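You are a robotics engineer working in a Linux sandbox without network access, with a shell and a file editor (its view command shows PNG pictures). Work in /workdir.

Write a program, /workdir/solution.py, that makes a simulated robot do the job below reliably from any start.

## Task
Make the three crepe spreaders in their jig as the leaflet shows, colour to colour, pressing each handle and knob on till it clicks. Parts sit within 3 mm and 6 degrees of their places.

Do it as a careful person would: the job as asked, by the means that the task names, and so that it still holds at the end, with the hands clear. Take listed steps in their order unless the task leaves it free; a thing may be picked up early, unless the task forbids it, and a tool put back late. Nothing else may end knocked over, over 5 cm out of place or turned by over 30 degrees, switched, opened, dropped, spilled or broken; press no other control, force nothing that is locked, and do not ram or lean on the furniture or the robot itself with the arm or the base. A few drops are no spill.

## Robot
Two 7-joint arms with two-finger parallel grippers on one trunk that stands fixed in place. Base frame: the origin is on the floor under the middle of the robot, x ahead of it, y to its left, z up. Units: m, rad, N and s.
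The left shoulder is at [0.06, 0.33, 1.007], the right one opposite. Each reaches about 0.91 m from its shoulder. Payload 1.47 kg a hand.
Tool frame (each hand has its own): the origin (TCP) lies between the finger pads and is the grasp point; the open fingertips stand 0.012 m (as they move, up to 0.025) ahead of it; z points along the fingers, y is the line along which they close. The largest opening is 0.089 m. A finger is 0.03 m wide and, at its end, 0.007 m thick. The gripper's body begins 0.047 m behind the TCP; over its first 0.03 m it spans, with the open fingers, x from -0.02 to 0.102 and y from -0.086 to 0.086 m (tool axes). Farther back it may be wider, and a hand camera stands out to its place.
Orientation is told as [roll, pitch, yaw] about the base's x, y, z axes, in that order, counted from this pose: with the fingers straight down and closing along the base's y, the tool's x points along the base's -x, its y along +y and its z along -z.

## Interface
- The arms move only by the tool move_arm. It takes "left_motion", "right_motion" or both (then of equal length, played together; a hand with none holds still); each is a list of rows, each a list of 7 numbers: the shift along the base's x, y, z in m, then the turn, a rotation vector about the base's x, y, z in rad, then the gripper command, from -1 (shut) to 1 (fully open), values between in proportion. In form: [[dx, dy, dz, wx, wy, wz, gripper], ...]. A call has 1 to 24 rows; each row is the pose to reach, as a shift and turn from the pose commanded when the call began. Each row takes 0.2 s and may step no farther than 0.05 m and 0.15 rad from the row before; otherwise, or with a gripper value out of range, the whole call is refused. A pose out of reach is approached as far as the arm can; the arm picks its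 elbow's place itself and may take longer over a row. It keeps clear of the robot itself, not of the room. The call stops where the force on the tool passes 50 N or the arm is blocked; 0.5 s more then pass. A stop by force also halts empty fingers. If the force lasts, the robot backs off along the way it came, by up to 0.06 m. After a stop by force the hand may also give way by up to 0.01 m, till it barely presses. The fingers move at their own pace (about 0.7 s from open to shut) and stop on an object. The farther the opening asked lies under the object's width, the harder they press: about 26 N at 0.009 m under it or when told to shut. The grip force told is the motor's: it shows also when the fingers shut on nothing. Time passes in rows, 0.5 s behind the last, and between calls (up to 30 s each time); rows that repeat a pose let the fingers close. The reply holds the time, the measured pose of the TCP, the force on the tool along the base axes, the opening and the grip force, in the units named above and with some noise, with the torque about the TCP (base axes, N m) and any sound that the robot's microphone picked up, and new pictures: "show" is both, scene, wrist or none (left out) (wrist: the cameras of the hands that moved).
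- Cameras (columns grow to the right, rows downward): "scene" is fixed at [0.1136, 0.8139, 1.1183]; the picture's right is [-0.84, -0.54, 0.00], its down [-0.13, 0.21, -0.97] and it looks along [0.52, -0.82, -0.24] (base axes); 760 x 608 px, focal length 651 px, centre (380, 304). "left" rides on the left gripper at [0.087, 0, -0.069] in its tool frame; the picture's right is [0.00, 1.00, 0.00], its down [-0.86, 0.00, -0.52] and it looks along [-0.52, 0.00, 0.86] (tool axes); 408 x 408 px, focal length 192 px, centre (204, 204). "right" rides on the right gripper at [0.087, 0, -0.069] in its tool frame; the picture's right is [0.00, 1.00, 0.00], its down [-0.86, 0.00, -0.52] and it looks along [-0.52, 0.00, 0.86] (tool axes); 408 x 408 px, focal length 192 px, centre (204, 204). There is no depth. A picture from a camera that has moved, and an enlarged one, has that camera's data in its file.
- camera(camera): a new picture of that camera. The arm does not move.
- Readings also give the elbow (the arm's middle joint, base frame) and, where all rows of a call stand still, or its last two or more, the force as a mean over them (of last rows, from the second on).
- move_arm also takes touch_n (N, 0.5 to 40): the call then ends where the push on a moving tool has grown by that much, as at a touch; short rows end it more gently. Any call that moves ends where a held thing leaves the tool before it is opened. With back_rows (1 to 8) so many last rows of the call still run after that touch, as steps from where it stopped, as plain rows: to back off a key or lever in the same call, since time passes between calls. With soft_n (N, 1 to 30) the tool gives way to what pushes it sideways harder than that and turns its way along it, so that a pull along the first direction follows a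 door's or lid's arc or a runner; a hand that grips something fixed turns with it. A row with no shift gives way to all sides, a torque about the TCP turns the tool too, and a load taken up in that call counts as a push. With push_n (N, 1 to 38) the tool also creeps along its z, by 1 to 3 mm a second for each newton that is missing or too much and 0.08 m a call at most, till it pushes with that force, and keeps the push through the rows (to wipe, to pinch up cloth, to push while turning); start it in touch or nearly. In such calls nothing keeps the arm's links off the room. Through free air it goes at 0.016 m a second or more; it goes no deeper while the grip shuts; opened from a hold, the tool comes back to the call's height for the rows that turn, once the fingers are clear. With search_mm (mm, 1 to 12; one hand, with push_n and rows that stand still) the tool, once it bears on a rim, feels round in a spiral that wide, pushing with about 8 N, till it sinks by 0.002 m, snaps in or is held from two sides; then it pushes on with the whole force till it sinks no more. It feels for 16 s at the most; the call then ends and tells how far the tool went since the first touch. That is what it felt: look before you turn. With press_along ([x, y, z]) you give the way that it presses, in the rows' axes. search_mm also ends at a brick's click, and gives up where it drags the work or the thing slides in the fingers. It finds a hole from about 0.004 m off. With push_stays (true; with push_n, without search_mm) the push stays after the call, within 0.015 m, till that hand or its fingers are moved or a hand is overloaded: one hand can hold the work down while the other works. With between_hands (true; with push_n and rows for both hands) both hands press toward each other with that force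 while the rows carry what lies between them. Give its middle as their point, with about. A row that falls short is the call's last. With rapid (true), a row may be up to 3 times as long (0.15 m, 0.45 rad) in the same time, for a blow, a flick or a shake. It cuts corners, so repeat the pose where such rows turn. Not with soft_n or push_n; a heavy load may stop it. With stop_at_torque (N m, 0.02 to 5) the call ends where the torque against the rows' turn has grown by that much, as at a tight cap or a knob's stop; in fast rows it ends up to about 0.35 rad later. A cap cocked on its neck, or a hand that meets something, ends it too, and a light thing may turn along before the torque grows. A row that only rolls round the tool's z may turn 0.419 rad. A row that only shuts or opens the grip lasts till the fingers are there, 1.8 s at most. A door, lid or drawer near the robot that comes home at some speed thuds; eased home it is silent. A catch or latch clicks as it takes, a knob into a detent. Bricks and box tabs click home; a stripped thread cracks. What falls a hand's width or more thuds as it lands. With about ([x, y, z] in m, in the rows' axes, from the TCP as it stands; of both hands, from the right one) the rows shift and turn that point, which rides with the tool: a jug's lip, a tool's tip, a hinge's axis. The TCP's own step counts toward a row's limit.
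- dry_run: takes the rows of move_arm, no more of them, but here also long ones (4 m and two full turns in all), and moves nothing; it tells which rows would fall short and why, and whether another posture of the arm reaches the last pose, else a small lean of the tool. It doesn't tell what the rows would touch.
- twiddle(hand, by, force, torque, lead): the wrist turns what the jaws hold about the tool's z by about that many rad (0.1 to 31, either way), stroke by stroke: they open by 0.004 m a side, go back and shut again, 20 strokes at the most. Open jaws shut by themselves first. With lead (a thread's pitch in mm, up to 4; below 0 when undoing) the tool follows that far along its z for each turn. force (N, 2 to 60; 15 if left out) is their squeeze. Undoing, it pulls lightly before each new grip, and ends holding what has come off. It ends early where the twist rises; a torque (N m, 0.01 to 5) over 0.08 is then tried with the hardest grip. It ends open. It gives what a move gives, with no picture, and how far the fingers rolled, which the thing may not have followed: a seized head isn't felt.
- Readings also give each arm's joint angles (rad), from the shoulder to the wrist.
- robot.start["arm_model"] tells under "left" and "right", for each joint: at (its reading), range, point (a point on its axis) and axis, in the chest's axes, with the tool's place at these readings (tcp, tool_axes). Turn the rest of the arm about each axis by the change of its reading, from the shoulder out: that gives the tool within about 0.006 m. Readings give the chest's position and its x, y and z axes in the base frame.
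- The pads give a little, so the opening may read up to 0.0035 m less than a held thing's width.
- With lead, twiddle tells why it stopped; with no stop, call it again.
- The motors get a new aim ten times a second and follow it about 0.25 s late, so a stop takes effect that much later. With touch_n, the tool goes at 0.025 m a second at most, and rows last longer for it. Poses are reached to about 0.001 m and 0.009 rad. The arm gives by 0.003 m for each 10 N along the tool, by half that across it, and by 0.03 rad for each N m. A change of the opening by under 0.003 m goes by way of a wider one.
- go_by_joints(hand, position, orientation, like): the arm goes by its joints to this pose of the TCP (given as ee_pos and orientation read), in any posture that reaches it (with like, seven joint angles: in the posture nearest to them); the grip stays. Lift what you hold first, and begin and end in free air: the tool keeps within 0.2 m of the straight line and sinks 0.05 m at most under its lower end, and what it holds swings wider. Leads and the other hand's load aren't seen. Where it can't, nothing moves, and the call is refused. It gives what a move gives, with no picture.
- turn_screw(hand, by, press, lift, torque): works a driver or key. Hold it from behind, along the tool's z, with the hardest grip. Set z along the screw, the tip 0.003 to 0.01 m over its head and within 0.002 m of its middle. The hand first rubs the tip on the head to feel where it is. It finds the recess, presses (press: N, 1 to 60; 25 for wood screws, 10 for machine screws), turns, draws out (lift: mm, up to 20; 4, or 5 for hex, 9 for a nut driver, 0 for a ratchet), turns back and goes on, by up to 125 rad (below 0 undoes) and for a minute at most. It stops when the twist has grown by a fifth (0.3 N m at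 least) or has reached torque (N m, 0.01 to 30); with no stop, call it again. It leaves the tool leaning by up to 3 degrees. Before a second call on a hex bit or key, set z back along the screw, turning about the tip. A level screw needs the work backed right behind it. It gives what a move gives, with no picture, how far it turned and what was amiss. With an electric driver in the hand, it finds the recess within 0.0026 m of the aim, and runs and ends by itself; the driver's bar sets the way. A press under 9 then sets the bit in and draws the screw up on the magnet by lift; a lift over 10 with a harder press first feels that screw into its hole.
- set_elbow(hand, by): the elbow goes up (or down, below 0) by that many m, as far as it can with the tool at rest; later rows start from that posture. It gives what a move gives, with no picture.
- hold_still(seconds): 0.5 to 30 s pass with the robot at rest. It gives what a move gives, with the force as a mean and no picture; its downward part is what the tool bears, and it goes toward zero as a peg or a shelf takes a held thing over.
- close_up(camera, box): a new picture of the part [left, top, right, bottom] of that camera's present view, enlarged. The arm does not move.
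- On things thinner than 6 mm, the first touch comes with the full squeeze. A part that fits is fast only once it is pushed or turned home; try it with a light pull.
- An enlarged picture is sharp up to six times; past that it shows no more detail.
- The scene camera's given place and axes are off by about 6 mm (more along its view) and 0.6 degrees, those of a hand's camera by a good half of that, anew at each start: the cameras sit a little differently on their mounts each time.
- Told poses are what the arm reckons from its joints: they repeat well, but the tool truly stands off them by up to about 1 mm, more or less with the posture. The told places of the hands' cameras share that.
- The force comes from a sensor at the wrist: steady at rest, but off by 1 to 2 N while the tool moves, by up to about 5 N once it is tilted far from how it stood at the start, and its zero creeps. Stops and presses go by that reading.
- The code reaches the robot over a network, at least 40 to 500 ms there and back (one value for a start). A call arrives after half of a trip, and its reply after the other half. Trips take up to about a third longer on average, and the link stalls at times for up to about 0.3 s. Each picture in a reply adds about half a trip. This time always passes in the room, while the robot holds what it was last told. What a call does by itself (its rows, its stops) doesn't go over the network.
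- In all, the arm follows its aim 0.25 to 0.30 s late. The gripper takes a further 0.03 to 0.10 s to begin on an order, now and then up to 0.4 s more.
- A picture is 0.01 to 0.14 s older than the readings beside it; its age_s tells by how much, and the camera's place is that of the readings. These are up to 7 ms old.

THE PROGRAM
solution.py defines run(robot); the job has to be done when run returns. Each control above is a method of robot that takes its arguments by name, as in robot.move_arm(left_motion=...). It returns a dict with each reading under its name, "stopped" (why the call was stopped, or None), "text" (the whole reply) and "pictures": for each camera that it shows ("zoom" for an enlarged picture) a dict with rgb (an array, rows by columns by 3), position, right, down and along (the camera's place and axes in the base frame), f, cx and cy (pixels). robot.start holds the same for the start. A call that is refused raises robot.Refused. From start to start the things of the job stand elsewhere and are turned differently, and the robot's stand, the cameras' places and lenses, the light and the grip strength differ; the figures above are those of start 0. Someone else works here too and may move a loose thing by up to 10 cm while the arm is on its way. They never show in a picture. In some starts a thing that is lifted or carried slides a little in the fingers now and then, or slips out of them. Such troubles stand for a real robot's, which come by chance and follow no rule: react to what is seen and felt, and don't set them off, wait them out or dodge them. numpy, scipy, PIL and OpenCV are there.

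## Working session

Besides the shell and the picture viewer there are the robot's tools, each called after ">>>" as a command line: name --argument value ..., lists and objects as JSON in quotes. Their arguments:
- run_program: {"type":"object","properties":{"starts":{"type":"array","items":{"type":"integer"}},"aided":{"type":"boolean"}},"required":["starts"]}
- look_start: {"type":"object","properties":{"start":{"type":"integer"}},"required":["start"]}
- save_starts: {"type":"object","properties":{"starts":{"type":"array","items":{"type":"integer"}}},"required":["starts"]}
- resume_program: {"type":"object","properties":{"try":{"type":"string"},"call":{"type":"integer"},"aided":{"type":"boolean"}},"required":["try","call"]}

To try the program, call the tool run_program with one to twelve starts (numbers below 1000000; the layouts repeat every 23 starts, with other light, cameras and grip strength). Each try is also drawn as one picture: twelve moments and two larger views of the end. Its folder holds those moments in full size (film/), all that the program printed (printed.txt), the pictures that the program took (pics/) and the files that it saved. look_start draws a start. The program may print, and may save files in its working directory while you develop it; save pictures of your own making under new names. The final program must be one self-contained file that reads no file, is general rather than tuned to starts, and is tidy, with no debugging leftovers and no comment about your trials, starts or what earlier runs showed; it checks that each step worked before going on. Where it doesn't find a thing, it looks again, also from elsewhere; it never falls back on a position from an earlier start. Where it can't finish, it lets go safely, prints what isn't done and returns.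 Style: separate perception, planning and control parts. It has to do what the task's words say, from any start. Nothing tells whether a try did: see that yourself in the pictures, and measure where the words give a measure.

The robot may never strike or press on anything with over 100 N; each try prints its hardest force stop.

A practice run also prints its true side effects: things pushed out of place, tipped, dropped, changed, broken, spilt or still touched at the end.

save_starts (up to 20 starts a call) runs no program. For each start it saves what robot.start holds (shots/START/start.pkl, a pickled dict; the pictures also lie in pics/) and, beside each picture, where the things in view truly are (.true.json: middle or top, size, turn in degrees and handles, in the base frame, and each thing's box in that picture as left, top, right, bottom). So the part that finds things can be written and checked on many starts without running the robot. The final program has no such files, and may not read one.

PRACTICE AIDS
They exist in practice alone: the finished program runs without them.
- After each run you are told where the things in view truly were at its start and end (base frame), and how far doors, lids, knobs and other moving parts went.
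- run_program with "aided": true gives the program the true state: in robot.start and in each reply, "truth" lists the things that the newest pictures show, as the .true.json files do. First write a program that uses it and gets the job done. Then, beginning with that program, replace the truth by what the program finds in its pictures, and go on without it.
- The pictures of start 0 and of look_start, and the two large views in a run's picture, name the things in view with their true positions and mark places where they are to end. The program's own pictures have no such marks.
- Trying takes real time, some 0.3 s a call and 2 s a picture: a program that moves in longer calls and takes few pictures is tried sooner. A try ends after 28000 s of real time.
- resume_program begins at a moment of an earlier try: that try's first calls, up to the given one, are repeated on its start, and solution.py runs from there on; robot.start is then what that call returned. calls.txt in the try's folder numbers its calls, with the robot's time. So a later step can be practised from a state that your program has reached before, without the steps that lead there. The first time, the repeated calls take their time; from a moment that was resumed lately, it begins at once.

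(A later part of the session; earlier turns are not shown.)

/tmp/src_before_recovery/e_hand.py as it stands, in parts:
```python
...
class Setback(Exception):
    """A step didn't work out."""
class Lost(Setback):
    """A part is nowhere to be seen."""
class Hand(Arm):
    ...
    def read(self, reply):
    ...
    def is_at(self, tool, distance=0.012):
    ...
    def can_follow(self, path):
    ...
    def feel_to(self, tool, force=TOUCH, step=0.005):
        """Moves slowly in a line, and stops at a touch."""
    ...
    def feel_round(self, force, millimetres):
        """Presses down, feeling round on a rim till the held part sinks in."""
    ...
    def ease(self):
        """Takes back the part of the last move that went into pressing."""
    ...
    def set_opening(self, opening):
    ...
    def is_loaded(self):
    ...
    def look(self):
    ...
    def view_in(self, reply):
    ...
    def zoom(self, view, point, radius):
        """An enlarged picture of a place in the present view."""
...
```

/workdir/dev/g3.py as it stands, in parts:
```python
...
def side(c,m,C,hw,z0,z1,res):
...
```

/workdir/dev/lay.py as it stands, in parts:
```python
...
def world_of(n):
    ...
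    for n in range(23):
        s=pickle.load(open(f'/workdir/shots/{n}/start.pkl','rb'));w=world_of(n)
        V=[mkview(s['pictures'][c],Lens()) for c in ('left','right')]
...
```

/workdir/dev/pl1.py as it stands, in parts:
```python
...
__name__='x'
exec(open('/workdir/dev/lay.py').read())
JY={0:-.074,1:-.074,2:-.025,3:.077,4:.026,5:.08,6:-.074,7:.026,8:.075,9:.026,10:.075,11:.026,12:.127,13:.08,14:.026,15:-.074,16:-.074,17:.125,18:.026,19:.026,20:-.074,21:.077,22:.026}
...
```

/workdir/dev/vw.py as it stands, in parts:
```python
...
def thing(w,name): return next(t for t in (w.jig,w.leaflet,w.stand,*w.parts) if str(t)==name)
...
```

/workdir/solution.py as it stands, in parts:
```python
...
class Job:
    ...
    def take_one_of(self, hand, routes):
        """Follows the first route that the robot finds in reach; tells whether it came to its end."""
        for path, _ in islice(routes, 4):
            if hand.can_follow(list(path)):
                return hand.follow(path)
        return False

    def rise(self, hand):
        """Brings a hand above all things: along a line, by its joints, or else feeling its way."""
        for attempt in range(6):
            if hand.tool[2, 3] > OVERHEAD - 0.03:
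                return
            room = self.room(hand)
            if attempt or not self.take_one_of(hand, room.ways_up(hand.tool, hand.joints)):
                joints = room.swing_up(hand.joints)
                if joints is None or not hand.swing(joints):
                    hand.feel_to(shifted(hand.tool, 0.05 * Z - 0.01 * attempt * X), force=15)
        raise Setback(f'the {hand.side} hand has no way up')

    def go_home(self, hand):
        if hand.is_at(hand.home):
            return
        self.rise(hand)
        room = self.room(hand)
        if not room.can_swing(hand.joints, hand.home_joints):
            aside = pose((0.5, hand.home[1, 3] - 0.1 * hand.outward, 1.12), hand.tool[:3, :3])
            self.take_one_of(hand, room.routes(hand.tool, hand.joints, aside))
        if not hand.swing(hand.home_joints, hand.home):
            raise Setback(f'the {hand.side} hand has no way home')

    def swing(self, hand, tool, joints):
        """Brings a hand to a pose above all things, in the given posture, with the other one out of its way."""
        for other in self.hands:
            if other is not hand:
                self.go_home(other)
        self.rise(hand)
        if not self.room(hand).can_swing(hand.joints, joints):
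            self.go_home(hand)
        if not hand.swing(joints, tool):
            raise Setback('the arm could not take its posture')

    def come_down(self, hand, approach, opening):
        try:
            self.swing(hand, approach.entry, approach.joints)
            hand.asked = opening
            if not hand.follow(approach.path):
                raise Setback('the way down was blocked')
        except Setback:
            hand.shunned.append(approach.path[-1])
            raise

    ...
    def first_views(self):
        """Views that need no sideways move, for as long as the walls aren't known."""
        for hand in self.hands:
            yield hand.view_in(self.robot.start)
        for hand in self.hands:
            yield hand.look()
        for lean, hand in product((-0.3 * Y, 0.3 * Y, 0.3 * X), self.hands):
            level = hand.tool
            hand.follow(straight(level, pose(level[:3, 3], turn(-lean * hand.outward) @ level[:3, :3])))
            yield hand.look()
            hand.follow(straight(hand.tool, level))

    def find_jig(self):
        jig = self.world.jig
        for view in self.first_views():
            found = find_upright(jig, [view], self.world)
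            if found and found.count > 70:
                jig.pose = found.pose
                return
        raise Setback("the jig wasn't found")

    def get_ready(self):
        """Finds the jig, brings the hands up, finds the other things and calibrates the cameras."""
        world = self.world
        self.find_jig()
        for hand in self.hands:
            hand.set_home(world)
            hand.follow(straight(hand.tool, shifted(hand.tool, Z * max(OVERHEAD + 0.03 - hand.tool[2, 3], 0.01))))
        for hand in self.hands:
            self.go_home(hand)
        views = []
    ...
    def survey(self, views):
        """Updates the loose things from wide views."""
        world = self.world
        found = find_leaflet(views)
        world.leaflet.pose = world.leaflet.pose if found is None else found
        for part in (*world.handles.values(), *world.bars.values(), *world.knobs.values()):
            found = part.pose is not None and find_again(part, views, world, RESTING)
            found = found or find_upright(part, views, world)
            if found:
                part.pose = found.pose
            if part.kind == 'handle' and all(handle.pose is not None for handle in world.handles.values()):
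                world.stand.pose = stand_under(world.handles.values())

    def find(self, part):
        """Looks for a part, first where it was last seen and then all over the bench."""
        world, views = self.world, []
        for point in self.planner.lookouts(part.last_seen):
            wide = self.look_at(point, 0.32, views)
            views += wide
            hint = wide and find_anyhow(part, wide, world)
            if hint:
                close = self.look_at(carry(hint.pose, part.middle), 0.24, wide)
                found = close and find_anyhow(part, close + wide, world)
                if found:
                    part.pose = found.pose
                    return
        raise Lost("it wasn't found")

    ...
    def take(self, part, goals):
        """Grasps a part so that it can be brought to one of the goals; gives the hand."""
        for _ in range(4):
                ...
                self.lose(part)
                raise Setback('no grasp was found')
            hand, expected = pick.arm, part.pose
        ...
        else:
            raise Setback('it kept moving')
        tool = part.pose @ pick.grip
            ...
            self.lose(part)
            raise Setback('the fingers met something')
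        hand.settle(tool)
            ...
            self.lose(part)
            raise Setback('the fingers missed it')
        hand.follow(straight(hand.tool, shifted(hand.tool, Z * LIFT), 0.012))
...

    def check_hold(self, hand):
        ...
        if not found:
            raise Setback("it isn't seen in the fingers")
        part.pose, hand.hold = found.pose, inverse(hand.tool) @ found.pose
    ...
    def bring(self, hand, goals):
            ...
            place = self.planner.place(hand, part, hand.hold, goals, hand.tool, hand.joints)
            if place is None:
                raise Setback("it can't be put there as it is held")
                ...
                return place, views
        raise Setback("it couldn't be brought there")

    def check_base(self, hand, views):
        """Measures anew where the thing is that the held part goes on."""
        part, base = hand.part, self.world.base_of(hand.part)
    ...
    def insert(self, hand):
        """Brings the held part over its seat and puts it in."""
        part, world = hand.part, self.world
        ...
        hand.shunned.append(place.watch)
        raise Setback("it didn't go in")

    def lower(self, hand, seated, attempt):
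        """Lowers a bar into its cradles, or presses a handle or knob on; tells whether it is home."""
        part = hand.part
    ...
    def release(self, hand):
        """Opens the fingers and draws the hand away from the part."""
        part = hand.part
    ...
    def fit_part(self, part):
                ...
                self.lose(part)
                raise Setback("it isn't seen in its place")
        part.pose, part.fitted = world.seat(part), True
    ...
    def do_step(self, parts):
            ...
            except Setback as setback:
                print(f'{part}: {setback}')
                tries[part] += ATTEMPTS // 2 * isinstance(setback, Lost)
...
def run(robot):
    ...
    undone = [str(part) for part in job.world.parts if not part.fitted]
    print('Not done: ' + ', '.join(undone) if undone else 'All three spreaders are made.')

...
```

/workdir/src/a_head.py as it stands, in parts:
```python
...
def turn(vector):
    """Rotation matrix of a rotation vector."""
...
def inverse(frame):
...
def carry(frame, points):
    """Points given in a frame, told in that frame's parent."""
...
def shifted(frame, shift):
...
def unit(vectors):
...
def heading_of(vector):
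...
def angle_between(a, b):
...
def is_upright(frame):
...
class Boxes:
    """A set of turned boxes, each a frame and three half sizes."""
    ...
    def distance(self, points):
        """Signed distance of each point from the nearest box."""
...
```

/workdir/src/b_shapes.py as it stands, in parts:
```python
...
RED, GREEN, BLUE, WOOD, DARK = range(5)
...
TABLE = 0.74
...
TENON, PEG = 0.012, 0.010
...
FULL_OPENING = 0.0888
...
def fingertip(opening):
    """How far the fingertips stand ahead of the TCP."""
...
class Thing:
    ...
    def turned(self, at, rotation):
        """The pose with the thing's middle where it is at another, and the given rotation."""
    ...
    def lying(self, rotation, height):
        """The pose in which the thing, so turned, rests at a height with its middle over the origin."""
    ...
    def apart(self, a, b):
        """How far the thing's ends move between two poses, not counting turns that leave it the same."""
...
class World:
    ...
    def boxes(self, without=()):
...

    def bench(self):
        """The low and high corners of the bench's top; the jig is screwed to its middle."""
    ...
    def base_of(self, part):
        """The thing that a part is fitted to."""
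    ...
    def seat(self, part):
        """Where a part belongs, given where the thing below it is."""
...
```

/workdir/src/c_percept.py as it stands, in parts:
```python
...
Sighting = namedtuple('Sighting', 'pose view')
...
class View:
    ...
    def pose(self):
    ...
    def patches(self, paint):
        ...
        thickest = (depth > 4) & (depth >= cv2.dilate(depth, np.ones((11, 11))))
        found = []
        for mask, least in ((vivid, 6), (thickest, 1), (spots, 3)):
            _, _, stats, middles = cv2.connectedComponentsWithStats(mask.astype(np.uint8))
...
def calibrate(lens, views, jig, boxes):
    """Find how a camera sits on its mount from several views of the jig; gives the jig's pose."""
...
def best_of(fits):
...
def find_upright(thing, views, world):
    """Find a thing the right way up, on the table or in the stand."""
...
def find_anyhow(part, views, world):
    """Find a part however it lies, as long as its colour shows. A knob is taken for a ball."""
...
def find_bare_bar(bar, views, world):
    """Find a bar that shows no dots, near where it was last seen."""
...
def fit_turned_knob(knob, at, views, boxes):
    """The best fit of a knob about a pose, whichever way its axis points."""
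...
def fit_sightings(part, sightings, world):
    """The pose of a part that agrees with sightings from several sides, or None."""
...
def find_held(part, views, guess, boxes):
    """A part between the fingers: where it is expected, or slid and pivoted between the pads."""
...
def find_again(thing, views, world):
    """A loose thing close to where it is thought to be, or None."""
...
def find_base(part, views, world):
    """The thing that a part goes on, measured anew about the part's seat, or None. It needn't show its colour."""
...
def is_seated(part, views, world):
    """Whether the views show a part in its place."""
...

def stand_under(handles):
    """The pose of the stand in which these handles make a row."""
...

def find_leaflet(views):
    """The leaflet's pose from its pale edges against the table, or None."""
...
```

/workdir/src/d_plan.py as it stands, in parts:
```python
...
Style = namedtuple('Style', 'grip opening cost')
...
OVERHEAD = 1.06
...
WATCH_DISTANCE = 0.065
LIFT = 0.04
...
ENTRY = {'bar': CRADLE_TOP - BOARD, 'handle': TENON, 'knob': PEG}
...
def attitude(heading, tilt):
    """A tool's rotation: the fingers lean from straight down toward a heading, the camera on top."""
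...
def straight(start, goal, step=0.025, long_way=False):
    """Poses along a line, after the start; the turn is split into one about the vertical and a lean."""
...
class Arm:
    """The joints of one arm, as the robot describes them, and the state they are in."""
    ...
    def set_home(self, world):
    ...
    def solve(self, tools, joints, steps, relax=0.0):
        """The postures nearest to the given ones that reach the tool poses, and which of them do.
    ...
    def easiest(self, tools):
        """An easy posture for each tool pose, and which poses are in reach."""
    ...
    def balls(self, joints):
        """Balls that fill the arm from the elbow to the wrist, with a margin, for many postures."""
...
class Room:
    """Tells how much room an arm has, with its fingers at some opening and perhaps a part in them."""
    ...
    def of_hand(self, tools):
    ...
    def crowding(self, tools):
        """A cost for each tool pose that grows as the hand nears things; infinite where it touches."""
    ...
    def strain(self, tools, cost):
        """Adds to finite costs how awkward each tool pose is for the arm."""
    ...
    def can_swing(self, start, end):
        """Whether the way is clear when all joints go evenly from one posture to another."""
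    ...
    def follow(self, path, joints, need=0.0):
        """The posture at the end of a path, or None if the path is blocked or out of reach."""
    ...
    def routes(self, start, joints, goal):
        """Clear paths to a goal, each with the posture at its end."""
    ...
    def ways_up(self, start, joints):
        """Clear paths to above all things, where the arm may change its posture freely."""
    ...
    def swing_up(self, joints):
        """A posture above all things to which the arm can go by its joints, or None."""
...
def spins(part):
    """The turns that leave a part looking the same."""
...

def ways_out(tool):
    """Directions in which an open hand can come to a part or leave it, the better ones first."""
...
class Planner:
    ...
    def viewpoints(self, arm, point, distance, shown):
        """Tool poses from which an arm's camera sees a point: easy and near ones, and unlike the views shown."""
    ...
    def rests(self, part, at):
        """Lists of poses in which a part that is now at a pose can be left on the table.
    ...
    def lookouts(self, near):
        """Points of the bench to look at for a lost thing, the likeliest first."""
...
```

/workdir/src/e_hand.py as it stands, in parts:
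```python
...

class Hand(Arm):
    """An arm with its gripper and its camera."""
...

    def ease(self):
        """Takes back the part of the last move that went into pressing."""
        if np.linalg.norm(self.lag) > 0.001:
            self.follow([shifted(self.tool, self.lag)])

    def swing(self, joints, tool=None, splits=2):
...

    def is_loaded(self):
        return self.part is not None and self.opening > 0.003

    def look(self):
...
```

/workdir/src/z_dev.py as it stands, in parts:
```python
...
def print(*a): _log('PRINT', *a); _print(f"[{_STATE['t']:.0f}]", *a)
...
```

```bash
cd /workdir; python3 - <<'E'
def sub(s,a,b):
    assert s.count(a)==1,(s.count(a),a); return s.replace(a,b)
p='src/d_plan.py';s=open(p).read()
a=s.index("    found = []\n    for (spot, off_centre)");b=s.index("def ways_out")
s=s[:a]+'''    found, frames = [], part.pose @ spins(part)
    for (spot, off_centre), tilt, roll, (rank, depth), (spare, tight) in product(
            spots, tilts, rolls, enumerate(depths), ((0.02, 0), (0.008, 1.2))):
        # A leaning hand holds a low part with the lower half of its pads, to keep them off the table.
        raised = [0.008 * np.clip(2 * np.sin(tilt), -1, 1)] if part.kind != 'handle' else [0]
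        for lift in (0, -0.006, 0.006) if any_way and part.kind == 'knob' else raised:
            grip = roll @ pose(spot, attitude(0, tilt)) @ pose((lift, 0, depth - fingertip(part.width)))
            steepest = (frames @ grip)[:, 2, 2].min()
            awkward = 1 + steepest if any_way else abs(tilt - best)
            if steepest < 0.15:
                found.append(Style(grip, part.width + spare, off_centre + awkward + 0.35 * rank + tight))
    return sorted(found, key=lambda style: style.cost)


'''+s[b:]
open(p,'w').write(s)
E
cat > src/f_job.py <<'E'
# ======================================================================================
# Control: the job
# ======================================================================================

ATTEMPTS = 15
PRESSES = (14, 22, 30)
# Where a knob feels for its peg, one place after another: ahead and aside of the aim.
PROBES = 0.001 * np.array([(0, 0), (2, 0), (-2, 0), (0, 2), (0, -2), (3, 2.5), (-3, -2.5), (3, -2.5), (-3, 2.5)])


class Job:
    def __init__(self, robot):
        self.robot, self.world = robot, World()
        self.hands = [Hand(robot, side) for side in ('left', 'right')]
        self.planner = Planner(self.world, self.hands)

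    # ---- Getting about -----------------------------------------------------------------

    def room(self, hand):
        if hand.part is None:
            return Room(self.world, hand, hand.asked)
        return Room(self.world, hand, hand.opening, [hand.part], hand.part, hand.hold)

    def take_one_of(self, hand, routes):
        """Follows the first route that the robot finds in reach; tells whether it came to its end."""
        for path, _ in islice(routes, 4):
            if hand.can_follow(list(path)):
                return hand.follow(path)
        return False

    def travel(self, hand, goal):
        return self.take_one_of(hand, self.room(hand).routes(hand.tool, hand.joints, goal))

    def rise(self, hand):
        """Brings a hand above all things: along a line, by its joints, or else feeling its way."""
        for attempt in range(6):
            if hand.tool[2, 3] > OVERHEAD - 0.03:
                return
            room = self.room(hand)
            if attempt or not self.take_one_of(hand, room.ways_up(hand.tool, hand.joints)):
                joints = room.swing_up(hand.joints)
                if joints is None or not hand.swing(joints):
                    hand.feel_to(shifted(hand.tool, 0.05 * Z - 0.01 * attempt * X), force=15)
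        raise Setback(f'the {hand.side} hand has no way up')

    def go_home(self, hand):
        if hand.is_at(hand.home):
            return
        self.rise(hand)
        if not self.room(hand).can_swing(hand.joints, hand.home_joints):
            self.travel(hand, pose((0.5, hand.home[1, 3] - 0.1 * hand.outward, 1.12), hand.tool[:3, :3]))
        if not hand.swing(hand.home_joints, hand.home):
            raise Setback(f'the {hand.side} hand has no way home')

    def swing(self, hand, tool, joints):
        """Brings a hand to a pose above all things, in the given posture, with the other one out of its way."""
        for other in self.hands:
            if other is not hand:
                self.go_home(other)
        self.rise(hand)
        if not self.room(hand).can_swing(hand.joints, joints):
            self.go_home(hand)
        if not hand.swing(joints, tool):
            raise Setback('the arm could not take its posture')

    def come_down(self, hand, approach, opening):
        try:
            self.swing(hand, approach.entry, approach.joints)
            hand.asked = opening
            if not hand.follow(approach.path):
                raise Setback('the way down was blocked')
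        except Setback:
            hand.shunned.append(approach.path[-1])
            raise

    def face(self, point, distance, shown, hands=None):
        """Brings a camera to where it sees a point, unlike the views shown; gives its hand, or None."""
        options = [(cost + 0.4 * hand.is_at(hand.home), hand, tool) for hand in hands or self.hands
                   for cost, tool in self.planner.viewpoints(hand, point, distance, shown)]
        for _, hand, tool in sorted(options, key=lambda option: option[0]):
            approach = Room(self.world, hand, FULL_OPENING).approach(tool, hand.easiest(tool[None])[0][0])
            if approach:
                with suppress(Setback):
                    self.come_down(hand, approach, FULL_OPENING)
                    return hand
        return None

    # ---- Finding things ----------------------------------------------------------------

    def first_views(self):
        """Views that need no sideways move, for as long as the walls aren't known."""
        for hand in self.hands:
            yield hand.view_in(self.robot.start)
        for hand in self.hands:
            yield hand.look()
        for lean, hand in product((-0.3 * Y, 0.3 * Y, 0.3 * X), self.hands):
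            level = hand.tool
            hand.follow(straight(level, pose(level[:3, 3], turn(-lean * hand.outward) @ level[:3, :3])))
            yield hand.look()
            hand.follow(straight(hand.tool, level))

    def find_jig(self):
        jig = self.world.jig
        for view in self.first_views():
            found = find_upright(jig, [view], self.world)
            if found and found.count > 70:
                jig.pose = found.pose
                return
        raise Setback("the jig wasn't found")

    def get_ready(self):
        """Finds the jig, brings the hands up, finds the other things and calibrates the cameras."""
        world = self.world
        self.find_jig()
        for hand in self.hands:
            hand.set_home(world)
            hand.follow(straight(hand.tool, shifted(hand.tool, Z * max(OVERHEAD + 0.03 - hand.tool[2, 3], 0.01))))
        for hand in self.hands:
            self.go_home(hand)
        views = self.overlook()
        for hand in self.hands[::-1]:
            shown = []
            for _ in range(5):
                if self.face(world.jig.pose[:3, 3] + 0.03 * Z, 0.25, shown, [hand]):
                    shown.append(hand.look())
            own = [view for view in views if view.lens is hand.lens]
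            world.jig.pose = calibrate(hand.lens, shown + own, world.jig, world.boxes(without=[world.jig]))
            views += shown
        self.survey(views)
        for part in world.parts:
            if part.pose is None:
                with suppress(Lost):
                    self.find(part)
        world.place_stand()

    def overlook(self):
        """Surveys the bench from above all things, till everything is found; gives the views."""
        world, views = self.world, []
        for aside, heading, tilt in ((0.28, -0.2, 0.8), (0.36, 0.15, 0.45), (0.12, 0.0, 0.6), (0.08, 0.3, 0.9)):
            for hand in self.hands:
                tool = pose((0.46, world.jig.pose[1, 3] + aside * hand.outward, OVERHEAD + 0.01),
                            attitude(heading * hand.outward, tilt))
                joints = hand.easiest(tool[None])[0][0]
                if self.room(hand).can_swing(hand.home_joints, joints):
                    with suppress(Setback):
                        self.swing(hand, tool, joints)
                        views.append(hand.look())
            self.survey(views)
            if all(thing.pose is not None for thing in (world.leaflet, *world.parts)):
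                break
        return views

    def survey(self, views):
        """Updates the loose things from wide views."""
        world = self.world
        found = find_leaflet(views)
        world.leaflet.pose = world.leaflet.pose if found is None else found
        for part in (*world.handles.values(), *world.bars.values(), *world.knobs.values()):
            found = part.pose is not None and find_again(part, views, world)
            found = found or find_upright(part, views, world)
            if found:
                part.pose = found.pose
            world.place_stand()

    def sight(self, part, point, distance, shown):
        """Looks for a part about a point from a new side; gives the sighting, or None."""
        hand = self.face(point, distance, shown)
        if hand is None:
            return None
        view = hand.look()
        shown.append(view)
        found = find_anyhow(part, [view], self.world)
        if part.kind == 'bar':
            found = found or find_bare_bar(part, [view], self.world)
        if part.kind == 'knob' and found:
            view = hand.zoom(view, carry(found.pose, part.middle), KNOB_ZOOM)
            found = best_of([fit_turned_knob(part, found.pose, [view], self.world.boxes())])
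        return found and Sighting(found.pose, view)

    def find(self, part):
        """Looks for a part, first where it was last seen and then all over the bench."""
        shown = []
        for point in self.planner.lookouts(part.last_seen):
            first = self.sight(part, point, 0.3, shown)
            for _ in range(3 if first else 0):
                second = self.sight(part, carry(first.pose, part.middle), 0.22, shown)
                part.pose = second and fit_sightings(part, [first, second], self.world)
                if part.pose is not None:
                    return
                first = second or first
        raise Lost("it wasn't found")

    def lose(self, part):
        part.last_seen, part.pose, part.fitted = carry(part.pose, part.middle), None, False

    def missing(self, parts):
        """Those of the parts that no look from several sides shows in their places."""
        shown = []
        for _ in range(4):
            hand = parts and self.face(carry(self.world.seat(parts[0]), parts[0].middle) + 0.02 * Z, 0.26, shown)
            if hand:
                shown.append(hand.look())
                parts = [part for part in parts if not is_seated(part, shown[-1:], self.world)]
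        return parts

    # ---- Handling a part ---------------------------------------------------------------

    def take(self, part, goals, any_way=False):
        """Grasps a part so that it can be brought to one of the goals; gives the hand, or None if no grasp does."""
        for _ in range(4):
            pick = self.planner.pick(part, goals, any_way)
            if pick is None:
                return None
            hand, expected = pick.arm, part.pose
            self.come_down(hand, pick.approach, pick.opening)
            views = [hand.look()]
            found = find_again(part, views, self.world)
            if not found and is_upright(expected):
                found = find_upright(part, views, self.world)
            if not found:
                hand.shunned.append(hand.tool)
                self.lose(part)
                raise Setback("it isn't seen where it was")
            part.pose = min(found.pose @ spins(part), key=lambda at: np.linalg.norm(at - expected))
            if part.apart(expected, part.pose) < 0.012:
                self.grasp(hand, part, pick)
                return hand
        raise Setback('it kept moving')

    def grasp(self, hand, part, pick):
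        """Goes the last stretch to a part, shuts the fingers on it and lifts it."""
        tool = part.pose @ pick.grip
        if not hand.feel_to(tool) and not hand.is_at(tool, 0.003):
            hand.shunned.append(tool)
            hand.feel_to(pick.approach.path[-1])
            self.lose(part)
            raise Setback('the fingers met something')
        hand.settle(tool)
        hand.set_opening(0)
        hand.part, hand.hold = part, inverse(hand.tool) @ part.pose
        if not -0.004 < hand.opening - part.width < 0.007:
            hand.shunned.append(tool)
            self.release(hand)
            self.lose(part)
            raise Setback('the fingers missed it')
        hand.follow(straight(hand.tool, shifted(hand.tool, Z * LIFT), 0.012))
        self.check_hold(hand)

    def check_hold(self, hand):
        """Measures how the part lies in the fingers; gives the wide picture."""
        part = hand.part
        hand.check_load()
        views = [hand.look()]
        hand.check_load()
        if part.kind == 'knob':
            views.append(hand.zoom(views[0], carry(part.pose, part.middle), KNOB_ZOOM))
        found = find_held(part, views[-1:], hand.tool @ hand.hold, self.world.boxes(without=[part]))
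        if not found:
            raise Setback("it isn't seen in the fingers")
        part.pose, hand.hold = found.pose, inverse(hand.tool) @ found.pose
        return views[0]

    def bring(self, hand):
        """Carries the held part to where it overlooks its seat; gives the place and the picture."""
        part = hand.part
        for _ in range(4):
            place = self.planner.place(hand, part, hand.hold, [self.world.seat(part)], hand.tool, hand.joints)
            if place is None or (part.kind == 'knob' and not self.holds_by_the_sides(hand)):
                raise Setback("it can't be fitted as it is held")
            hold, arrived = hand.hold, self.travel(hand, place.watch)
            view = self.check_hold(hand)
            if not arrived:
                hand.shunned.append(place.watch)
            elif part.apart(hold, hand.hold) < 0.008:
                return place, view
        raise Setback("it couldn't be brought there")

    def check_base(self, hand, view):
        """Measures anew where the thing is that the held part goes on."""
        part, views = hand.part, [view]
        if part.kind != 'bar':
            views.append(hand.zoom(view, self.world.seat(part)[:3, 3], 0.025))
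        found = find_base(part, views, self.world)
        if found:
            self.world.base_of(part).pose = found.pose

    def insert(self, hand):
        """Brings the held part over its seat and puts it in."""
        part, world = hand.part, self.world
        for attempt in range(3):
            place, view = self.bring(hand)
            self.check_base(hand, view)

            def over(height, spin=place.spin):
                return shifted(world.seat(part) @ spin @ inverse(hand.hold), Z * height)

            hover, hold = ENTRY[part.kind] + 0.005, hand.hold
            arrived = hand.feel_to(over(hover))
            self.check_hold(hand)
            if arrived and part.apart(hold, hand.hold) < 0.004:
                hand.settle(over(hover))
                if self.lower(hand, over(0), attempt):
                    return
            hand.feel_to(shifted(hand.tool, Z * max(over(hover + 0.012)[2, 3] - hand.tool[2, 3], 0.01)), force=15)
            self.check_hold(hand)
        hand.shunned.append(place.watch)
        raise Jammed("it didn't go in")

    def lower(self, hand, seated, attempt):
        """Lowers a bar into its cradles, or presses a handle or knob on; tells whether it is home."""
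        part, hand.clicked = hand.part, False
        if part.kind == 'bar':
            hand.feel_down(hand.above(seated) + 0.004, force=5, step=0.0025)
            if hand.above(seated) > 0.003:
                hand.feel_round(9, 3)
            return hand.above(seated) < 0.003
        if part.kind == 'handle':
            hand.feel_round(14, 4 + attempt)
        else:
            self.feel_for_peg(hand, seated)
        for force in PRESSES:
            if not hand.clicked and -0.004 < hand.above(seated) < 0.0065:
                hand.feel_down(max(hand.above(seated), 0) + 0.002 + force / 2000, force, step=0.002)
        part.clicked = hand.clicked
        return part.clicked

    def feel_for_peg(self, hand, seated):
        """Sets the held knob down lightly at one place after another, till it slips over the peg."""
        ahead = unit(np.cross(Z, seated[:3, 1]))
        for k, (along, aside) in enumerate(PROBES):
            if k:
                clear = shifted(seated, Z * (PEG + 0.003) + ahead * along + np.cross(Z, ahead) * aside)
                hand.follow([shifted(hand.tool, Z * (clear[2, 3] - hand.tool[2, 3]))] * 2 + [clear])
            hand.feel_down(hand.above(seated) - 0.001, force=5, step=0.0015)
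            if hand.clicked or hand.above(seated) < 0.0065:
                return

    def release(self, hand):
        """Opens the fingers and draws the hand away from the part."""
        part = hand.part
        part.pose = hand.tool @ hand.hold
        hand.part = None
        for spare in (0.02, 0.008):
            opening = max(hand.opening, part.width) + spare
            room = Room(self.world, hand, opening, [part])
            if room.of_hand([hand.tool])[0] > 0:
                break
        hand.set_opening(opening)
        paths = [straight(hand.tool, shifted(hand.tool, way * WATCH_DISTANCE), 0.012) for way in ways_out(hand.tool)]
        least = min(room.of_hand([hand.tool])[0], 0) - 0.002
        hand.follow(next((path for path in paths if room.follow(path, hand.joints, least) is not None), paths[0]))

    def set_down(self, hand):
        """Leaves the held part on a free spot of the table, in the handiest attitude that its hold allows."""
        part = hand.part
        for goals in self.planner.rests(part, hand.tool @ hand.hold):
            place = self.planner.place(hand, part, hand.hold, goals, hand.tool, hand.joints)
            if place and self.travel(hand, place.watch):
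                resting = place.goal @ place.spin @ inverse(hand.hold)
                hand.feel_to(shifted(resting, Z * 0.012))
                hand.feel_down(hand.above(resting) + 0.003, force=4, step=0.002)
                break
            hand.check_load()
        else:
            hand.feel_down(hand.tool[2, 3] - TABLE, force=4, step=0.005)
        self.release(hand)
        self.lose(part)

    def rearrange(self, part):
        """Moves a part that can't go to its seat from where it lies, turning it over as far as one grasp can."""
        for goals in self.planner.rests(part, part.pose):
            hand = self.take(part, goals, any_way=True)
            if hand:
                return self.set_down(hand)
        if part.kind == 'knob':
            # In a tight place a knob is taken as a ball, from whichever side has room.
            part.pose = part.turned(part.pose, np.eye(3))
            hand = self.take(part, next(self.planner.rests(part, part.pose)), any_way=True)
            if hand:
                return self.set_down(hand)
        self.lose(part)
        raise Setback('no grasp was found')

    # ---- The steps ---------------------------------------------------------------------

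    def fit_part(self, part):
        """Takes a part a step nearer to being fitted: all the way, unless it has to be turned over first."""
        world = self.world
        if part.pose is None:
            self.find(part)
        if part.kind != 'bar' or part.apart(part.pose, world.seat(part)) > 0.003:
            hand = (part.kind != 'knob' or is_upright(part.pose)) and self.take(part, [world.seat(part)])
            if not hand:
                return self.rearrange(part)
            self.insert(hand)
            self.release(hand)
            if not part.clicked and not is_seated(part, [hand.look()], world) and self.missing([part]):
                self.lose(part)
                raise Setback("it isn't seen in its place")
        part.pose, part.fitted = world.seat(part), True

    def free_hands(self):
        """Puts down what a hand still holds after a setback, and notes what has slipped out as lost."""
        for hand in self.hands:
            part = hand.part
            if part is not None:
                try:
                    hand.check_load()
                    self.set_down(hand)
                except Setback:
                    self.release(hand)
                    self.lose(part)

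    def assemble(self):
        """Fits the parts step by step as the leaflet shows; a step is begun only when the one before is whole."""
        world = self.world
        tries = dict.fromkeys(world.parts, 0)
        while True:
            waiting = [part for part in world.parts if not part.fitted]
            ready = [part for part in waiting if part.kind == waiting[0].kind and tries[part] < ATTEMPTS]
            if not ready:
                return
            part = min(ready, key=lambda part: tries[part] // 5)
            tries[part] += 1
            try:
                self.fit_part(part)
            except Setback as setback:
                print(f'{part}: {setback}')
                tries[part] += ATTEMPTS // 3 * isinstance(setback, Lost)
                self.free_hands()
                if isinstance(setback, Jammed) and part.kind == 'handle' and self.missing([world.base_of(part)]):
                    self.lose(world.base_of(part))

    def run(self):
        """Does the job; gives the parts that aren't seen fitted at the end."""
        parts = self.world.parts
        try:
            self.get_ready()
            self.assemble()
            for part in self.missing([part for part in parts[::-1] if part.fitted]):
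                part.fitted = False
            for hand in self.hands:
                self.go_home(hand)
        except Setback as setback:
            print(setback)
        return [part for part in parts if not part.fitted]


def run(robot):
    undone = Job(robot).run()
    print('Not done: ' + ', '.join(map(str, undone)) if undone else 'All three spreaders are made.')
E
python3 - <<'E'
def sub(s,a,b):
    assert s.count(a)==1,(s.count(a),a); return s.replace(a,b)
p='/workdir/src/f_job.py';s=open(p).read()
s=sub(s,"if place is None or (part.kind == 'knob' and not self.holds_by_the_sides(hand)):","if place is None:")
s=sub(s,"PRESSES = (14, 22, 30)\n","KNOB_ZOOM = 0.03\nPRESSES = (14, 22, 30)\n")
open(p,'w').write(s)
p='/workdir/src/e_hand.py';s=open(p).read()
s=sub(s,'''class Hand(Arm):''','''class Jammed(Setback):
    """A part didn't go into its seat."""


class Hand(Arm):''')
s=sub(s,'''    def ease(self):
        """Takes back the part of the last move that went into pressing."""
        if np.linalg.norm(self.lag) > 0.001:
            self.follow([shifted(self.tool, self.lag)])
''','''    def feel_down(self, depth, force, step):
        """Goes down till it meets the force, and takes back what went into pressing."""
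        self.feel_to(shifted(self.tool, -Z * depth), force, step)
        if np.linalg.norm(self.lag) > 0.001:
            self.follow([shifted(self.tool, self.lag)])
''')
s=sub(s,'''    def is_loaded(self):
        return self.part is not None and self.opening > 0.003
''','''    def check_load(self):
        """Notes where the held part is now, and makes sure that it is still between the fingers."""
        self.part.pose = self.tool @ self.hold
        if self.opening < 0.003:
            raise Setback('it slipped out')

    def above(self, tool):
        """How far the loaded hand stands above a pose."""
        self.check_load()
        return self.tool[2, 3] - tool[2, 3]
''')
open(p,'w').write(s)
p='/workdir/src/b_shapes.py';s=open(p).read()
s=sub(s,'''    def bench(self):''','''    def place_stand(self):
        """Notes the stand under the three handles, while they still make a row in it."""
        if all(handle.pose is not None for handle in self.handles.values()):
            feet = sorted((handle.pose[:2, 3] for handle in self.handles.values()), key=lambda foot: foot[1])
            self.stand.pose = pose((*np.mean(feet, 0), TABLE), turn(Z * heading_of(feet[-1] - feet[0])))

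    def bench(self):''')
open(p,'w').write(s)
p='/workdir/src/c_percept.py';s=open(p).read()
a=s.index("def stand_under");b=s.index("def find_leaflet");s=s[:a]+s[b:]
open(p,'w').write(s)
E
cat > dev/pl3.py <<'E'
import sys
__name__='x'
exec(open('/workdir/dev/lay.py').read())
JY={0:-.074,1:-.074,2:-.025,3:.077,4:.026,5:.08,6:-.074,7:.026,8:.075,9:.026,10:.075,11:.026,12:.127,13:.08,14:.026,15:-.074,16:-.074,17:.125,18:.026,19:.026,20:-.074,21:.077,22:.026}
kind,seed,count=sys.argv[1],int(sys.argv[2]),int(sys.argv[3]);where=sys.argv[4] if len(sys.argv)>4 else 'any'
def setup(n):
    s=pickle.load(open(f'/workdir/shots/{n}/start.pkl','rb'));w=world_of(n)
    w.jig.pose=pose((.64,JY[n],TABLE));w.leaflet.pose=pose((.792,JY[n]+.366,TABLE))
    arms=[Arm(s,a) for a in('left','right')]
    for a in arms: a.set_home(w); a.tool,a.joints=a.home,a.home_joints
    return w,Planner(w,arms)
def drop(w,part,rng):
    for _ in range(5000):
        a=part.pose[:2,3];b=w.seat(part)[:2,3]
        xy=b+rng.uniform(-1,1,2)*(.1,.1) if where=='jig' else a+(b-a)*rng.uniform(0,1)+rng.normal(0,.04,2)
        R={'knob':[turn(Y*1.571),turn(Y*1.571),turn(Y*2.6),np.eye(3),turn(Y*3.14)][rng.choice(5,p=[.3,.3,.25,.1,.05])],'handle':turn(Y*1.571),'bar':turn(X*1.571*rng.choice([0,1,3,2],p=[.2,.3,.3,.2]))}[kind]
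        B=Boxes(w.boxes([part]));best=None;yaw=rng.uniform(0,6.28)
        for h in (0,.012,.026,.032):
            at=pose((*xy,0),turn(Z*yaw))@part.lying(R,TABLE+h);c=carry(at,part.shape.balls[:,:3])
            if (B.distance(c)-part.shape.balls[:,3]).min()>-.0005:
                if h<.02 or kind!='knob': return at
                break
def settle(part,at):
    R=at[:3,:3]
    if kind=='knob' and is_upright(at): R=np.eye(3)
    if kind=='bar':
        k=max(((i,s) for i in (1,2) for s in (1,-1)),key=lambda t:t[1]*R[2,t[0]]);u=k[1]*R[:,k[0]]
        R=turn(unit(np.cross(u,Z))*angle_between(u,Z))@R
    return pose((*carry(at,part.middle)[:2],0))@part.lying(R,TABLE)
def st(part): c=carry(part.pose,part.middle);return f"({c[0]:.3f},{c[1]-JY[n]:.3f},{c[2]:.3f} t{np.degrees(angle_between(part.pose[:3,2],Z)):.0f} h{heading_of(part.pose[:3,0 if kind=='bar' else 2]):.1f})"
for it in range(seed,seed+count):
    rng=np.random.default_rng(it);n=int(rng.integers(23));w,P=setup(n)
    part=getattr(w,kind+'s')[int(rng.integers(3))]
    for p in w.parts[:w.parts.index(part)]: p.pose=w.seat(p)
    part.pose=drop(w,part,rng);t=time.time();out=[];ok=False
    for step in range(5):
        out.append(st(part))
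        if (kind!='knob' or is_upright(part.pose)) and P.pick(part,[w.seat(part)]): ok=True;break
        true=part.pose;p=next(filter(None,(P.pick(part,g,True) for g in P.rests(part,part.pose))),None)
        if p is None and kind=='knob':
            part.pose=part.turned(part.pose,np.eye(3));p=P.pick(part,next(P.rests(part,part.pose)),True);out.append('ball')
        if p is None: break
        tool=part.pose@p.grip;hold=inverse(tool)@true;up=shifted(tool,Z*LIFT);q=p.arm.solve(up[None],p.arm.easiest(tool[None])[0],10)[0][0]
        pl=next(filter(None,(P.place(p.arm,part,hold,g,up,q) for g in P.rests(part,up@hold))),None)
        if pl is None: out.append('noplace');break
        out.append(f'{p.arm.side[0]}+{(p.opening-part.width)*1000:.0f} d{(p.grip[:3,2]@(p.grip[:3,3]-part.middle)+fingertip(part.width))*1000:.0f} t{np.degrees(angle_between(pl.goal[:3,2],Z)):.0f}')
        part.pose=settle(part,pl.goal@pl.spin)
    print(it,n,part,'OK' if ok else 'FAIL',*out,f'{time.time()-t:.0f}s',flush=True)
E
export OMP_NUM_THREADS=1 OPENBLAS_NUM_THREADS=1; (timeout 280 python3 dev/pl3.py knob 0 20 > /tmp/p1.txt 2>&1 & timeout 280 python3 dev/pl3.py knob 100 20 jig > /tmp/p2.txt 2>&1; wait); cat /tmp/p1.txt /tmp/p2.txt
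```

```text
0 19 green knob OK (0.635,-0.328,0.754 t149 h-2.5) r+20 d9 t90 (0.500,-0.350,0.753 t90 h-1.6) r+20 d3 t0 (0.500,-0.350,0.754 t0 h0.0) 11s
1 10 green knob OK (0.696,-0.251,0.754 t149 h2.1) r+20 d9 t90 (0.440,-0.170,0.753 t90 h-1.6) r+20 d3 t0 (0.440,-0.170,0.754 t0 h0.0) 8s
2 19 red knob OK (0.588,-0.235,0.754 t149 h1.2) r+20 d9 t90 (0.590,-0.230,0.753 t90 h0.8) r+20 d6 t14 (0.590,-0.230,0.754 t0 h0.0) 10s
3 18 red knob OK (0.645,-0.217,0.753 t90 h3.0) r+20 d3 t0 (0.650,-0.230,0.754 t0 h0.0) 3s
4 16 blue knob OK (0.622,-0.169,0.754 t149 h-1.2) r+20 d9 t90 (0.560,-0.230,0.753 t90 h-0.8) r+20 d3 t0 (0.560,-0.350,0.754 t0 h0.0) 8s
5 15 blue knob FAIL (0.657,-0.114,0.765 t90 h2.6) ball noplace 19s
6 10 green knob OK (0.713,-0.368,0.753 t90 h-1.1) r+20 d6 t14 (0.710,-0.350,0.754 t0 h0.0) 16s
7 21 green knob FAIL (0.605,-0.059,0.765 t90 h0.0) ball 12s
8 16 red knob OK (0.792,-0.022,0.753 t90 h1.2) r+20 d9 t90 (0.560,0.220,0.753 t90 h0.8) l+20 d3 t0 (0.560,0.220,0.754 t0 h0.0) 4s
9 9 blue knob OK (0.637,-0.110,0.765 t90 h0.0) ball r+20 d3 t90 (0.560,-0.230,0.753 t90 h0.0) r+20 d3 t0 (0.620,-0.320,0.754 t0 h0.0) 13s
10 17 blue knob OK (0.750,-0.197,0.753 t90 h-2.0) ball r+20 d11 t90 (0.770,-0.230,0.753 t90 h-1.6) r+20 d3 t0 (0.770,-0.350,0.754 t0 h0.0) 8s
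11 3 red knob OK (0.586,-0.039,0.765 t90 h0.4) r+8 d3 t90 (0.440,-0.050,0.753 t90 h0.8) l+20 d3 t0 (0.440,-0.050,0.754 t0 h0.0) 8s
12 14 red knob OK (0.460,-0.029,0.753 t90 h0.7) l+20 d3 t0 (0.440,-0.050,0.754 t0 h0.0) 3s
13 20 blue knob FAIL (0.890,-0.179,0.753 t90 h0.5) r+20 d9 t90 (0.770,-0.230,0.753 t90 h0.0) r+20 d11 t90 (0.770,-0.230,0.753 t90 h0.0) r+20 d11 t90 (0.770,-0.230,0.753 t90 h0.0) r+20 d11 t90 (0.770,-0.230,0.753 t90 h0.0) r+20 d11 t90 21s
14 3 blue knob OK (0.559,-0.357,0.754 t149 h-1.5) r+20 d9 t90 (0.560,-0.350,0.753 t90 h-0.8) r+20 d3 t0 (0.560,-0.350,0.754 t0 h0.0) 11s
15 21 blue knob OK (0.564,-0.185,0.753 t90 h-1.8) r+20 d3 t0 (0.560,-0.230,0.754 t0 h0.0) 4s
16 12 green knob FAIL (0.645,-0.047,0.765 t90 h1.0) ball 16s
17 17 blue knob OK (0.768,-0.265,0.753 t90 h2.7) r+20 d3 t0 (0.500,-0.350,0.754 t0 h0.0) 6s
18 20 green knob OK (0.691,-0.123,0.766 t180 h-2.2) r+20 d6 t90 (0.500,-0.230,0.753 t90 h-0.8) r+20 d3 t0 (0.470,-0.230,0.754 t0 h0.0) 23s
19 13 green knob FAIL (0.654,-0.050,0.765 t90 h-1.4) ball 17s
100 17 blue knob OK (0.659,-0.127,0.765 t90 h-2.5) r+20 d11 t0 (0.440,-0.230,0.754 t0 h0.0) 17s
101 7 blue knob FAIL (0.612,-0.028,0.765 t90 h-0.5) ball 21s
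102 10 red knob OK (0.657,0.150,0.753 t90 h2.9) l+20 d3 t14 (0.680,0.220,0.754 t0 h0.0) 8s
103 12 red knob OK (0.598,0.117,0.766 t149 h3.0) l+20 d3 t90 (0.500,0.220,0.753 t90 h-2.4) l+20 d3 t0 (0.500,0.220,0.754 t0 h0.0) 21s
104 16 blue knob OK (0.678,-0.142,0.765 t90 h-1.5) r+20 d11 t0 (0.470,-0.200,0.754 t0 h0.0) 2s
105 6 green knob FAIL (0.687,-0.060,0.765 t90 h-3.1) ball 13s
106 12 blue knob OK (0.548,-0.160,0.753 t90 h0.9) l+20 d9 t90 (0.470,-0.200,0.753 t90 h0.8) l+20 d3 t0 (0.470,-0.200,0.754 t0 h0.0) 9s
107 2 green knob OK (0.596,-0.037,0.765 t90 h1.8) r+20 d6 t90 (0.440,-0.050,0.753 t90 h1.6) r+20 d3 t0 (0.440,-0.050,0.754 t0 h0.0) 9s
108 0 blue knob FAIL (0.666,-0.161,0.753 t90 h0.5) r+20 d6 t90 (0.770,-0.230,0.753 t90 h0.8) r+20 d11 t90 (0.770,-0.230,0.753 t90 h0.8) r+20 d11 t90 (0.770,-0.230,0.753 t90 h0.8) r+20 d11 t90 (0.770,-0.230,0.753 t90 h0.8) r+20 d11 t90 20s
109 12 green knob OK (0.708,0.050,0.765 t90 h1.2) ball l+20 d11 t90 (0.680,0.220,0.753 t90 h1.6) l+20 d3 t0 (0.680,0.220,0.754 t0 h0.0) 24s
110 13 blue knob OK (0.642,-0.042,0.765 t90 h-0.8) ball l+8 d6 t90 (0.590,-0.230,0.753 t90 h-0.8) r+20 d3 t0 (0.590,-0.350,0.754 t0 h0.0) 21s
111 10 red knob OK (0.700,0.179,0.753 t90 h2.1) l+20 d3 t0 (0.680,0.220,0.754 t0 h0.0) 2s
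112 4 red knob OK (0.709,0.145,0.765 t90 h3.1) l+20 d11 t0 (0.680,0.220,0.754 t0 h0.0) 2s
113 6 red knob FAIL (0.663,0.042,0.765 t90 h-1.7) ball 18s
114 3 blue knob OK (0.705,-0.169,0.754 t0 h0.0) 1s
115 14 blue knob OK (0.644,-0.153,0.754 t149 h0.3) r+20 d6 t90 (0.650,-0.230,0.753 t90 h0.0) r+20 d6 t14 (0.650,-0.230,0.754 t0 h0.0) 9s
116 5 red knob FAIL (0.715,0.176,0.754 t180 h-2.5) l+20 d3 t90 (0.680,0.220,0.753 t90 h0.0) l+20 d11 t90 (0.680,0.220,0.753 t90 h0.0) l+20 d11 t90 (0.680,0.220,0.753 t90 h0.0) l+20 d11 t90 (0.680,0.220,0.753 t90 h0.0) l+20 d11 t90 41s
117 3 blue knob OK (0.603,-0.185,0.754 t0 h0.0) 1s
118 8 blue knob FAIL (0.728,-0.129,0.765 t90 h0.2) r+20 d11 t90 (0.770,-0.350,0.753 t90 h0.0) r+20 d11 t90 (0.770,-0.350,0.753 t90 h0.0) r+20 d11 t90 (0.770,-0.350,0.753 t90 h0.0) r+20 d11 t90 (0.770,-0.350,0.753 t90 h0.0) r+20 d11 t90 26s
119 9 blue knob OK (0.653,-0.182,0.753 t90 h0.8) ball r+20 d11 t90 (0.590,-0.260,0.753 t90 h0.8) r+20 d3 t0 (0.590,-0.260,0.754 t0 h0.0) 6s
```

```bash
cd /workdir; wc -l src/*.py; sed -n '/^def styles/,/^class Planner/p' src/d_plan.py; sed -n '/^class Planner/,/def rehearse/p' src/d_plan.py
```

```text
  122 src/a_head.py
  282 src/b_shapes.py
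  467 src/c_percept.py
  451 src/d_plan.py
  127 src/e_hand.py
  452 src/f_job.py
   90 src/z_dev.py
 1991 total
def styles(part, any_way):
    """Ways to hold a part, the best first: the tool's pose in the part's frame, the opening before, and a cost.

    With any_way, also those that only serve to turn a fallen part over.
    """
    rolls = [np.eye(4)]
    if part.kind == 'bar':
        spots = [(part.middle + X * x, 25 * abs(x)) for x in (0, -0.02, 0.02)]
        tilts, best, depths = (0, 0.2, 0.35, 0.5, 0.65, 0.8, 0.95), 0.5, (0.007, 0.0045, 0.002, -0.001)
        rolls = part.rolls() if any_way else rolls
    elif part.kind == 'handle':
        spots = [(Z * (HANDLE_LENGTH[part.colour] / 2 + z), 20 * abs(z - 0.005)) for z in (0.005, -0.012, 0.025, 0.045)]
        tilts, best, depths = (1.0, 1.15, 1.3, 1.45, 1.57), 1.25, (0.017, 0.008, 0.0045, 0.0025)
        tilts = np.outer((-1, 1), np.linspace(0.7, 2.44, 7)).ravel() if any_way else tilts
    else:
        spots = [(part.middle, 0)]
        tilts, best, depths = (0.05, 0.25, 0.45, 0.65, 0.85, 1.05, 1.25, 1.45), 0.75, (0.011, 0.009, 0.006, 0.003)
        tilts = np.arange(-3.1, 3.2, 0.15) if any_way else tilts
    found, frames = [], part.pose @ spins(part)
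    for (spot, off_centre), tilt, roll, (rank, depth), (spare, tight) in product(
            spots, tilts, rolls, enumerate(depths), ((0.02, 0), (0.008, 1.2))):
        # A leaning hand holds a low part with the lower half of its pads, to keep them off the table.
        raised = [0.008 * np.clip(2 * np.sin(tilt), -1, 1)] if part.kind != 'handle' else [0]
        for lift in (0, -0.006, 0.006) if any_way and part.kind == 'knob' else raised:
            grip = roll @ pose(spot, attitude(0, tilt)) @ pose((lift, 0, depth - fingertip(part.width)))
            steepest = (frames @ grip)[:, 2, 2].min()
            awkward = 1 + steepest if any_way else abs(tilt - best)
            if steepest < 0.15:
                found.append(Style(grip, part.width + spare, off_centre + awkward + 0.35 * rank + tight))
    return sorted(found, key=lambda style: style.cost)


def ways_out(tool):
    """Directions in which an open hand can come to a part or leave it, the better ones first."""
    back = -tool[:3, 2]
    return (Z, back) if back[2] > 0.6 else (back, unit(back + Z), Z)


def seat_watches(part, tool, goal):
    """From where a hand that holds a part may look at a goal, given the hand's pose when the part is there.

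    Those come first whose camera is to one side of the bar, so that a handle stands out against the board.
    """
    ahead = unit(np.cross(Z, tool[:3, 1]))
    watches = [shifted(tool, Z * above - ahead * before + np.cross(Z, ahead) * aside)
               for above, before, aside in SEAT_WATCH[part.kind]]
    return sorted(watches, key=lambda watch: -min(abs(carry(watch, CAMERA_MOUNT)[1] - goal[1, 3]), 0.03))


class Planner:
class Planner:
    def __init__(self, world, arms):
        self.world, self.arms = world, arms

    def costs(self, arm, part, frames, choices):
        """For each style and each pose of a part: the cost of having the hand there, open and shut."""
        tools = np.array([frames @ style.grip for style in choices])
        shut = Room(self.world, arm, part.width, [part])
        cost = np.zeros(tools.shape[:2])
        for opening in {style.opening for style in choices}:
            rows = np.array([style.opening == opening for style in choices])
            crowding = Room(self.world, arm, opening, [part]).crowding(tools[rows].reshape(-1, 4, 4))
            cost[rows] = crowding.reshape(-1, len(frames))
        tools = tools.reshape(-1, 4, 4)
        return shut.strain(tools, np.where(shut.over_table(tools), cost.ravel(), np.inf)).reshape(cost.shape)

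    def pick(self, part, goals, any_way=False):
        """The best way to take a part so that it can be brought to one of the goals, or None."""
        turns, choices = spins(part), styles(part, any_way)
        frames = (np.array(goals)[:, None] @ turns).reshape(-1, 4, 4)
        for tier in [choices[:14]] + [choices[k:k + 56] for k in range(14, len(choices), 56)]:
            options = []
            for arm in self.arms if tier else ():
                taking = self.costs(arm, part, part.pose @ turns, tier)
                usable = np.flatnonzero(np.isfinite(taking).any(1))
                if len(usable):
                    leaving = self.costs(arm, part, frames, [tier[k] for k in usable]).min(1)
                    options += [(tier[k].cost + taking[k, s] + last, arm, tier[k], turns[s])
                                for k, last in zip(usable, leaving) for s in np.argsort(taking[k])[:4]]
            options = sorted((option for option in options if np.isfinite(option[0])), key=lambda option: option[0])
            for _, arm, style, spin in options[:4] + options[4::5][:8]:
                pick = self.rehearse(arm, part, spin @ style.grip, style.opening, goals)
                if pick:
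                    return pick
        return None

    def rehearse(self, arm, part, grip, opening, goals):
```

```bash
cd /workdir; cat > /tmp/dz.py <<'E'
import sys
sys.argv=['x','knob','0','0']
exec(open('/workdir/dev/pl3.py').read())
w,P=setup(7);n=7
part=w.knobs[BLUE]
for p in w.parts[:8]: p.pose=w.seat(p)
part.pose=None
def grips(leans):
    G=[];K=[]
    for h,t,l,d,s in product(np.arange(24)*np.pi/12,np.arange(-.45,1.3,.15),leans,(.003,.007),(0,-.006,.006)):
        G.append(pose((0,0,0),attitude(h,t)@turn(X*l))@pose((s,0,d-fingertip(.026))));K.append((h,t,l,d,s))
    return np.array(G),np.array(K)
for leans in ((0,),(0,-.2,.2,-.4,.4)):
  G,K=grips(leans)
  for spare in (.008,):
    print('leans',leans,'spare',spare)
    rooms=[Room(w,a,.026+spare,[part]) for a in P.arms]
    for y in (-.0245,-.033,-.0425,-.052,-.0605):
        row=[]
        for x in np.arange(.58,.721,.015):
            T=G.copy();T[:,:3,3]+=(x,JY[7]+y,TABLE+.025);best=0
            for r in rooms:
                c=r.crowding(T);c=r.strain(T,c);best+=np.isfinite(c).sum()
            row.append(best)
        print(y,' '.join(f'{b:4d}' for b in row),flush=True)
E
export OMP_NUM_THREADS=1 OPENBLAS_NUM_THREADS=1; timeout 570 python3 /tmp/dz.py
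```

```text
leans (0,) spare 0.008
-0.0245    0    0    0    0    0    0    0    0    0    8
-0.033   16    4    2    0    0    0    0    0    5   52
-0.0425   99   97  103   59   19    0    0    0   18   70
-0.052   24   12    2    0    0    0    0    0    8   25
-0.0605    0    0    0    0    0    0    0    0    0    0
leans (0, -0.2, 0.2, -0.4, 0.4) spare 0.008
-0.0245    4    0    0    0    0    0    0    0    2   28
-0.033  185   77   38   12    0    0    0    6   17   90
-0.0425  505  399  263  105   23    0    2    8   49  104
-0.052  182  113   46    4    0    0    0    0   16   34
-0.0605    4    4    4    0    0    0    0    0    0    0
```

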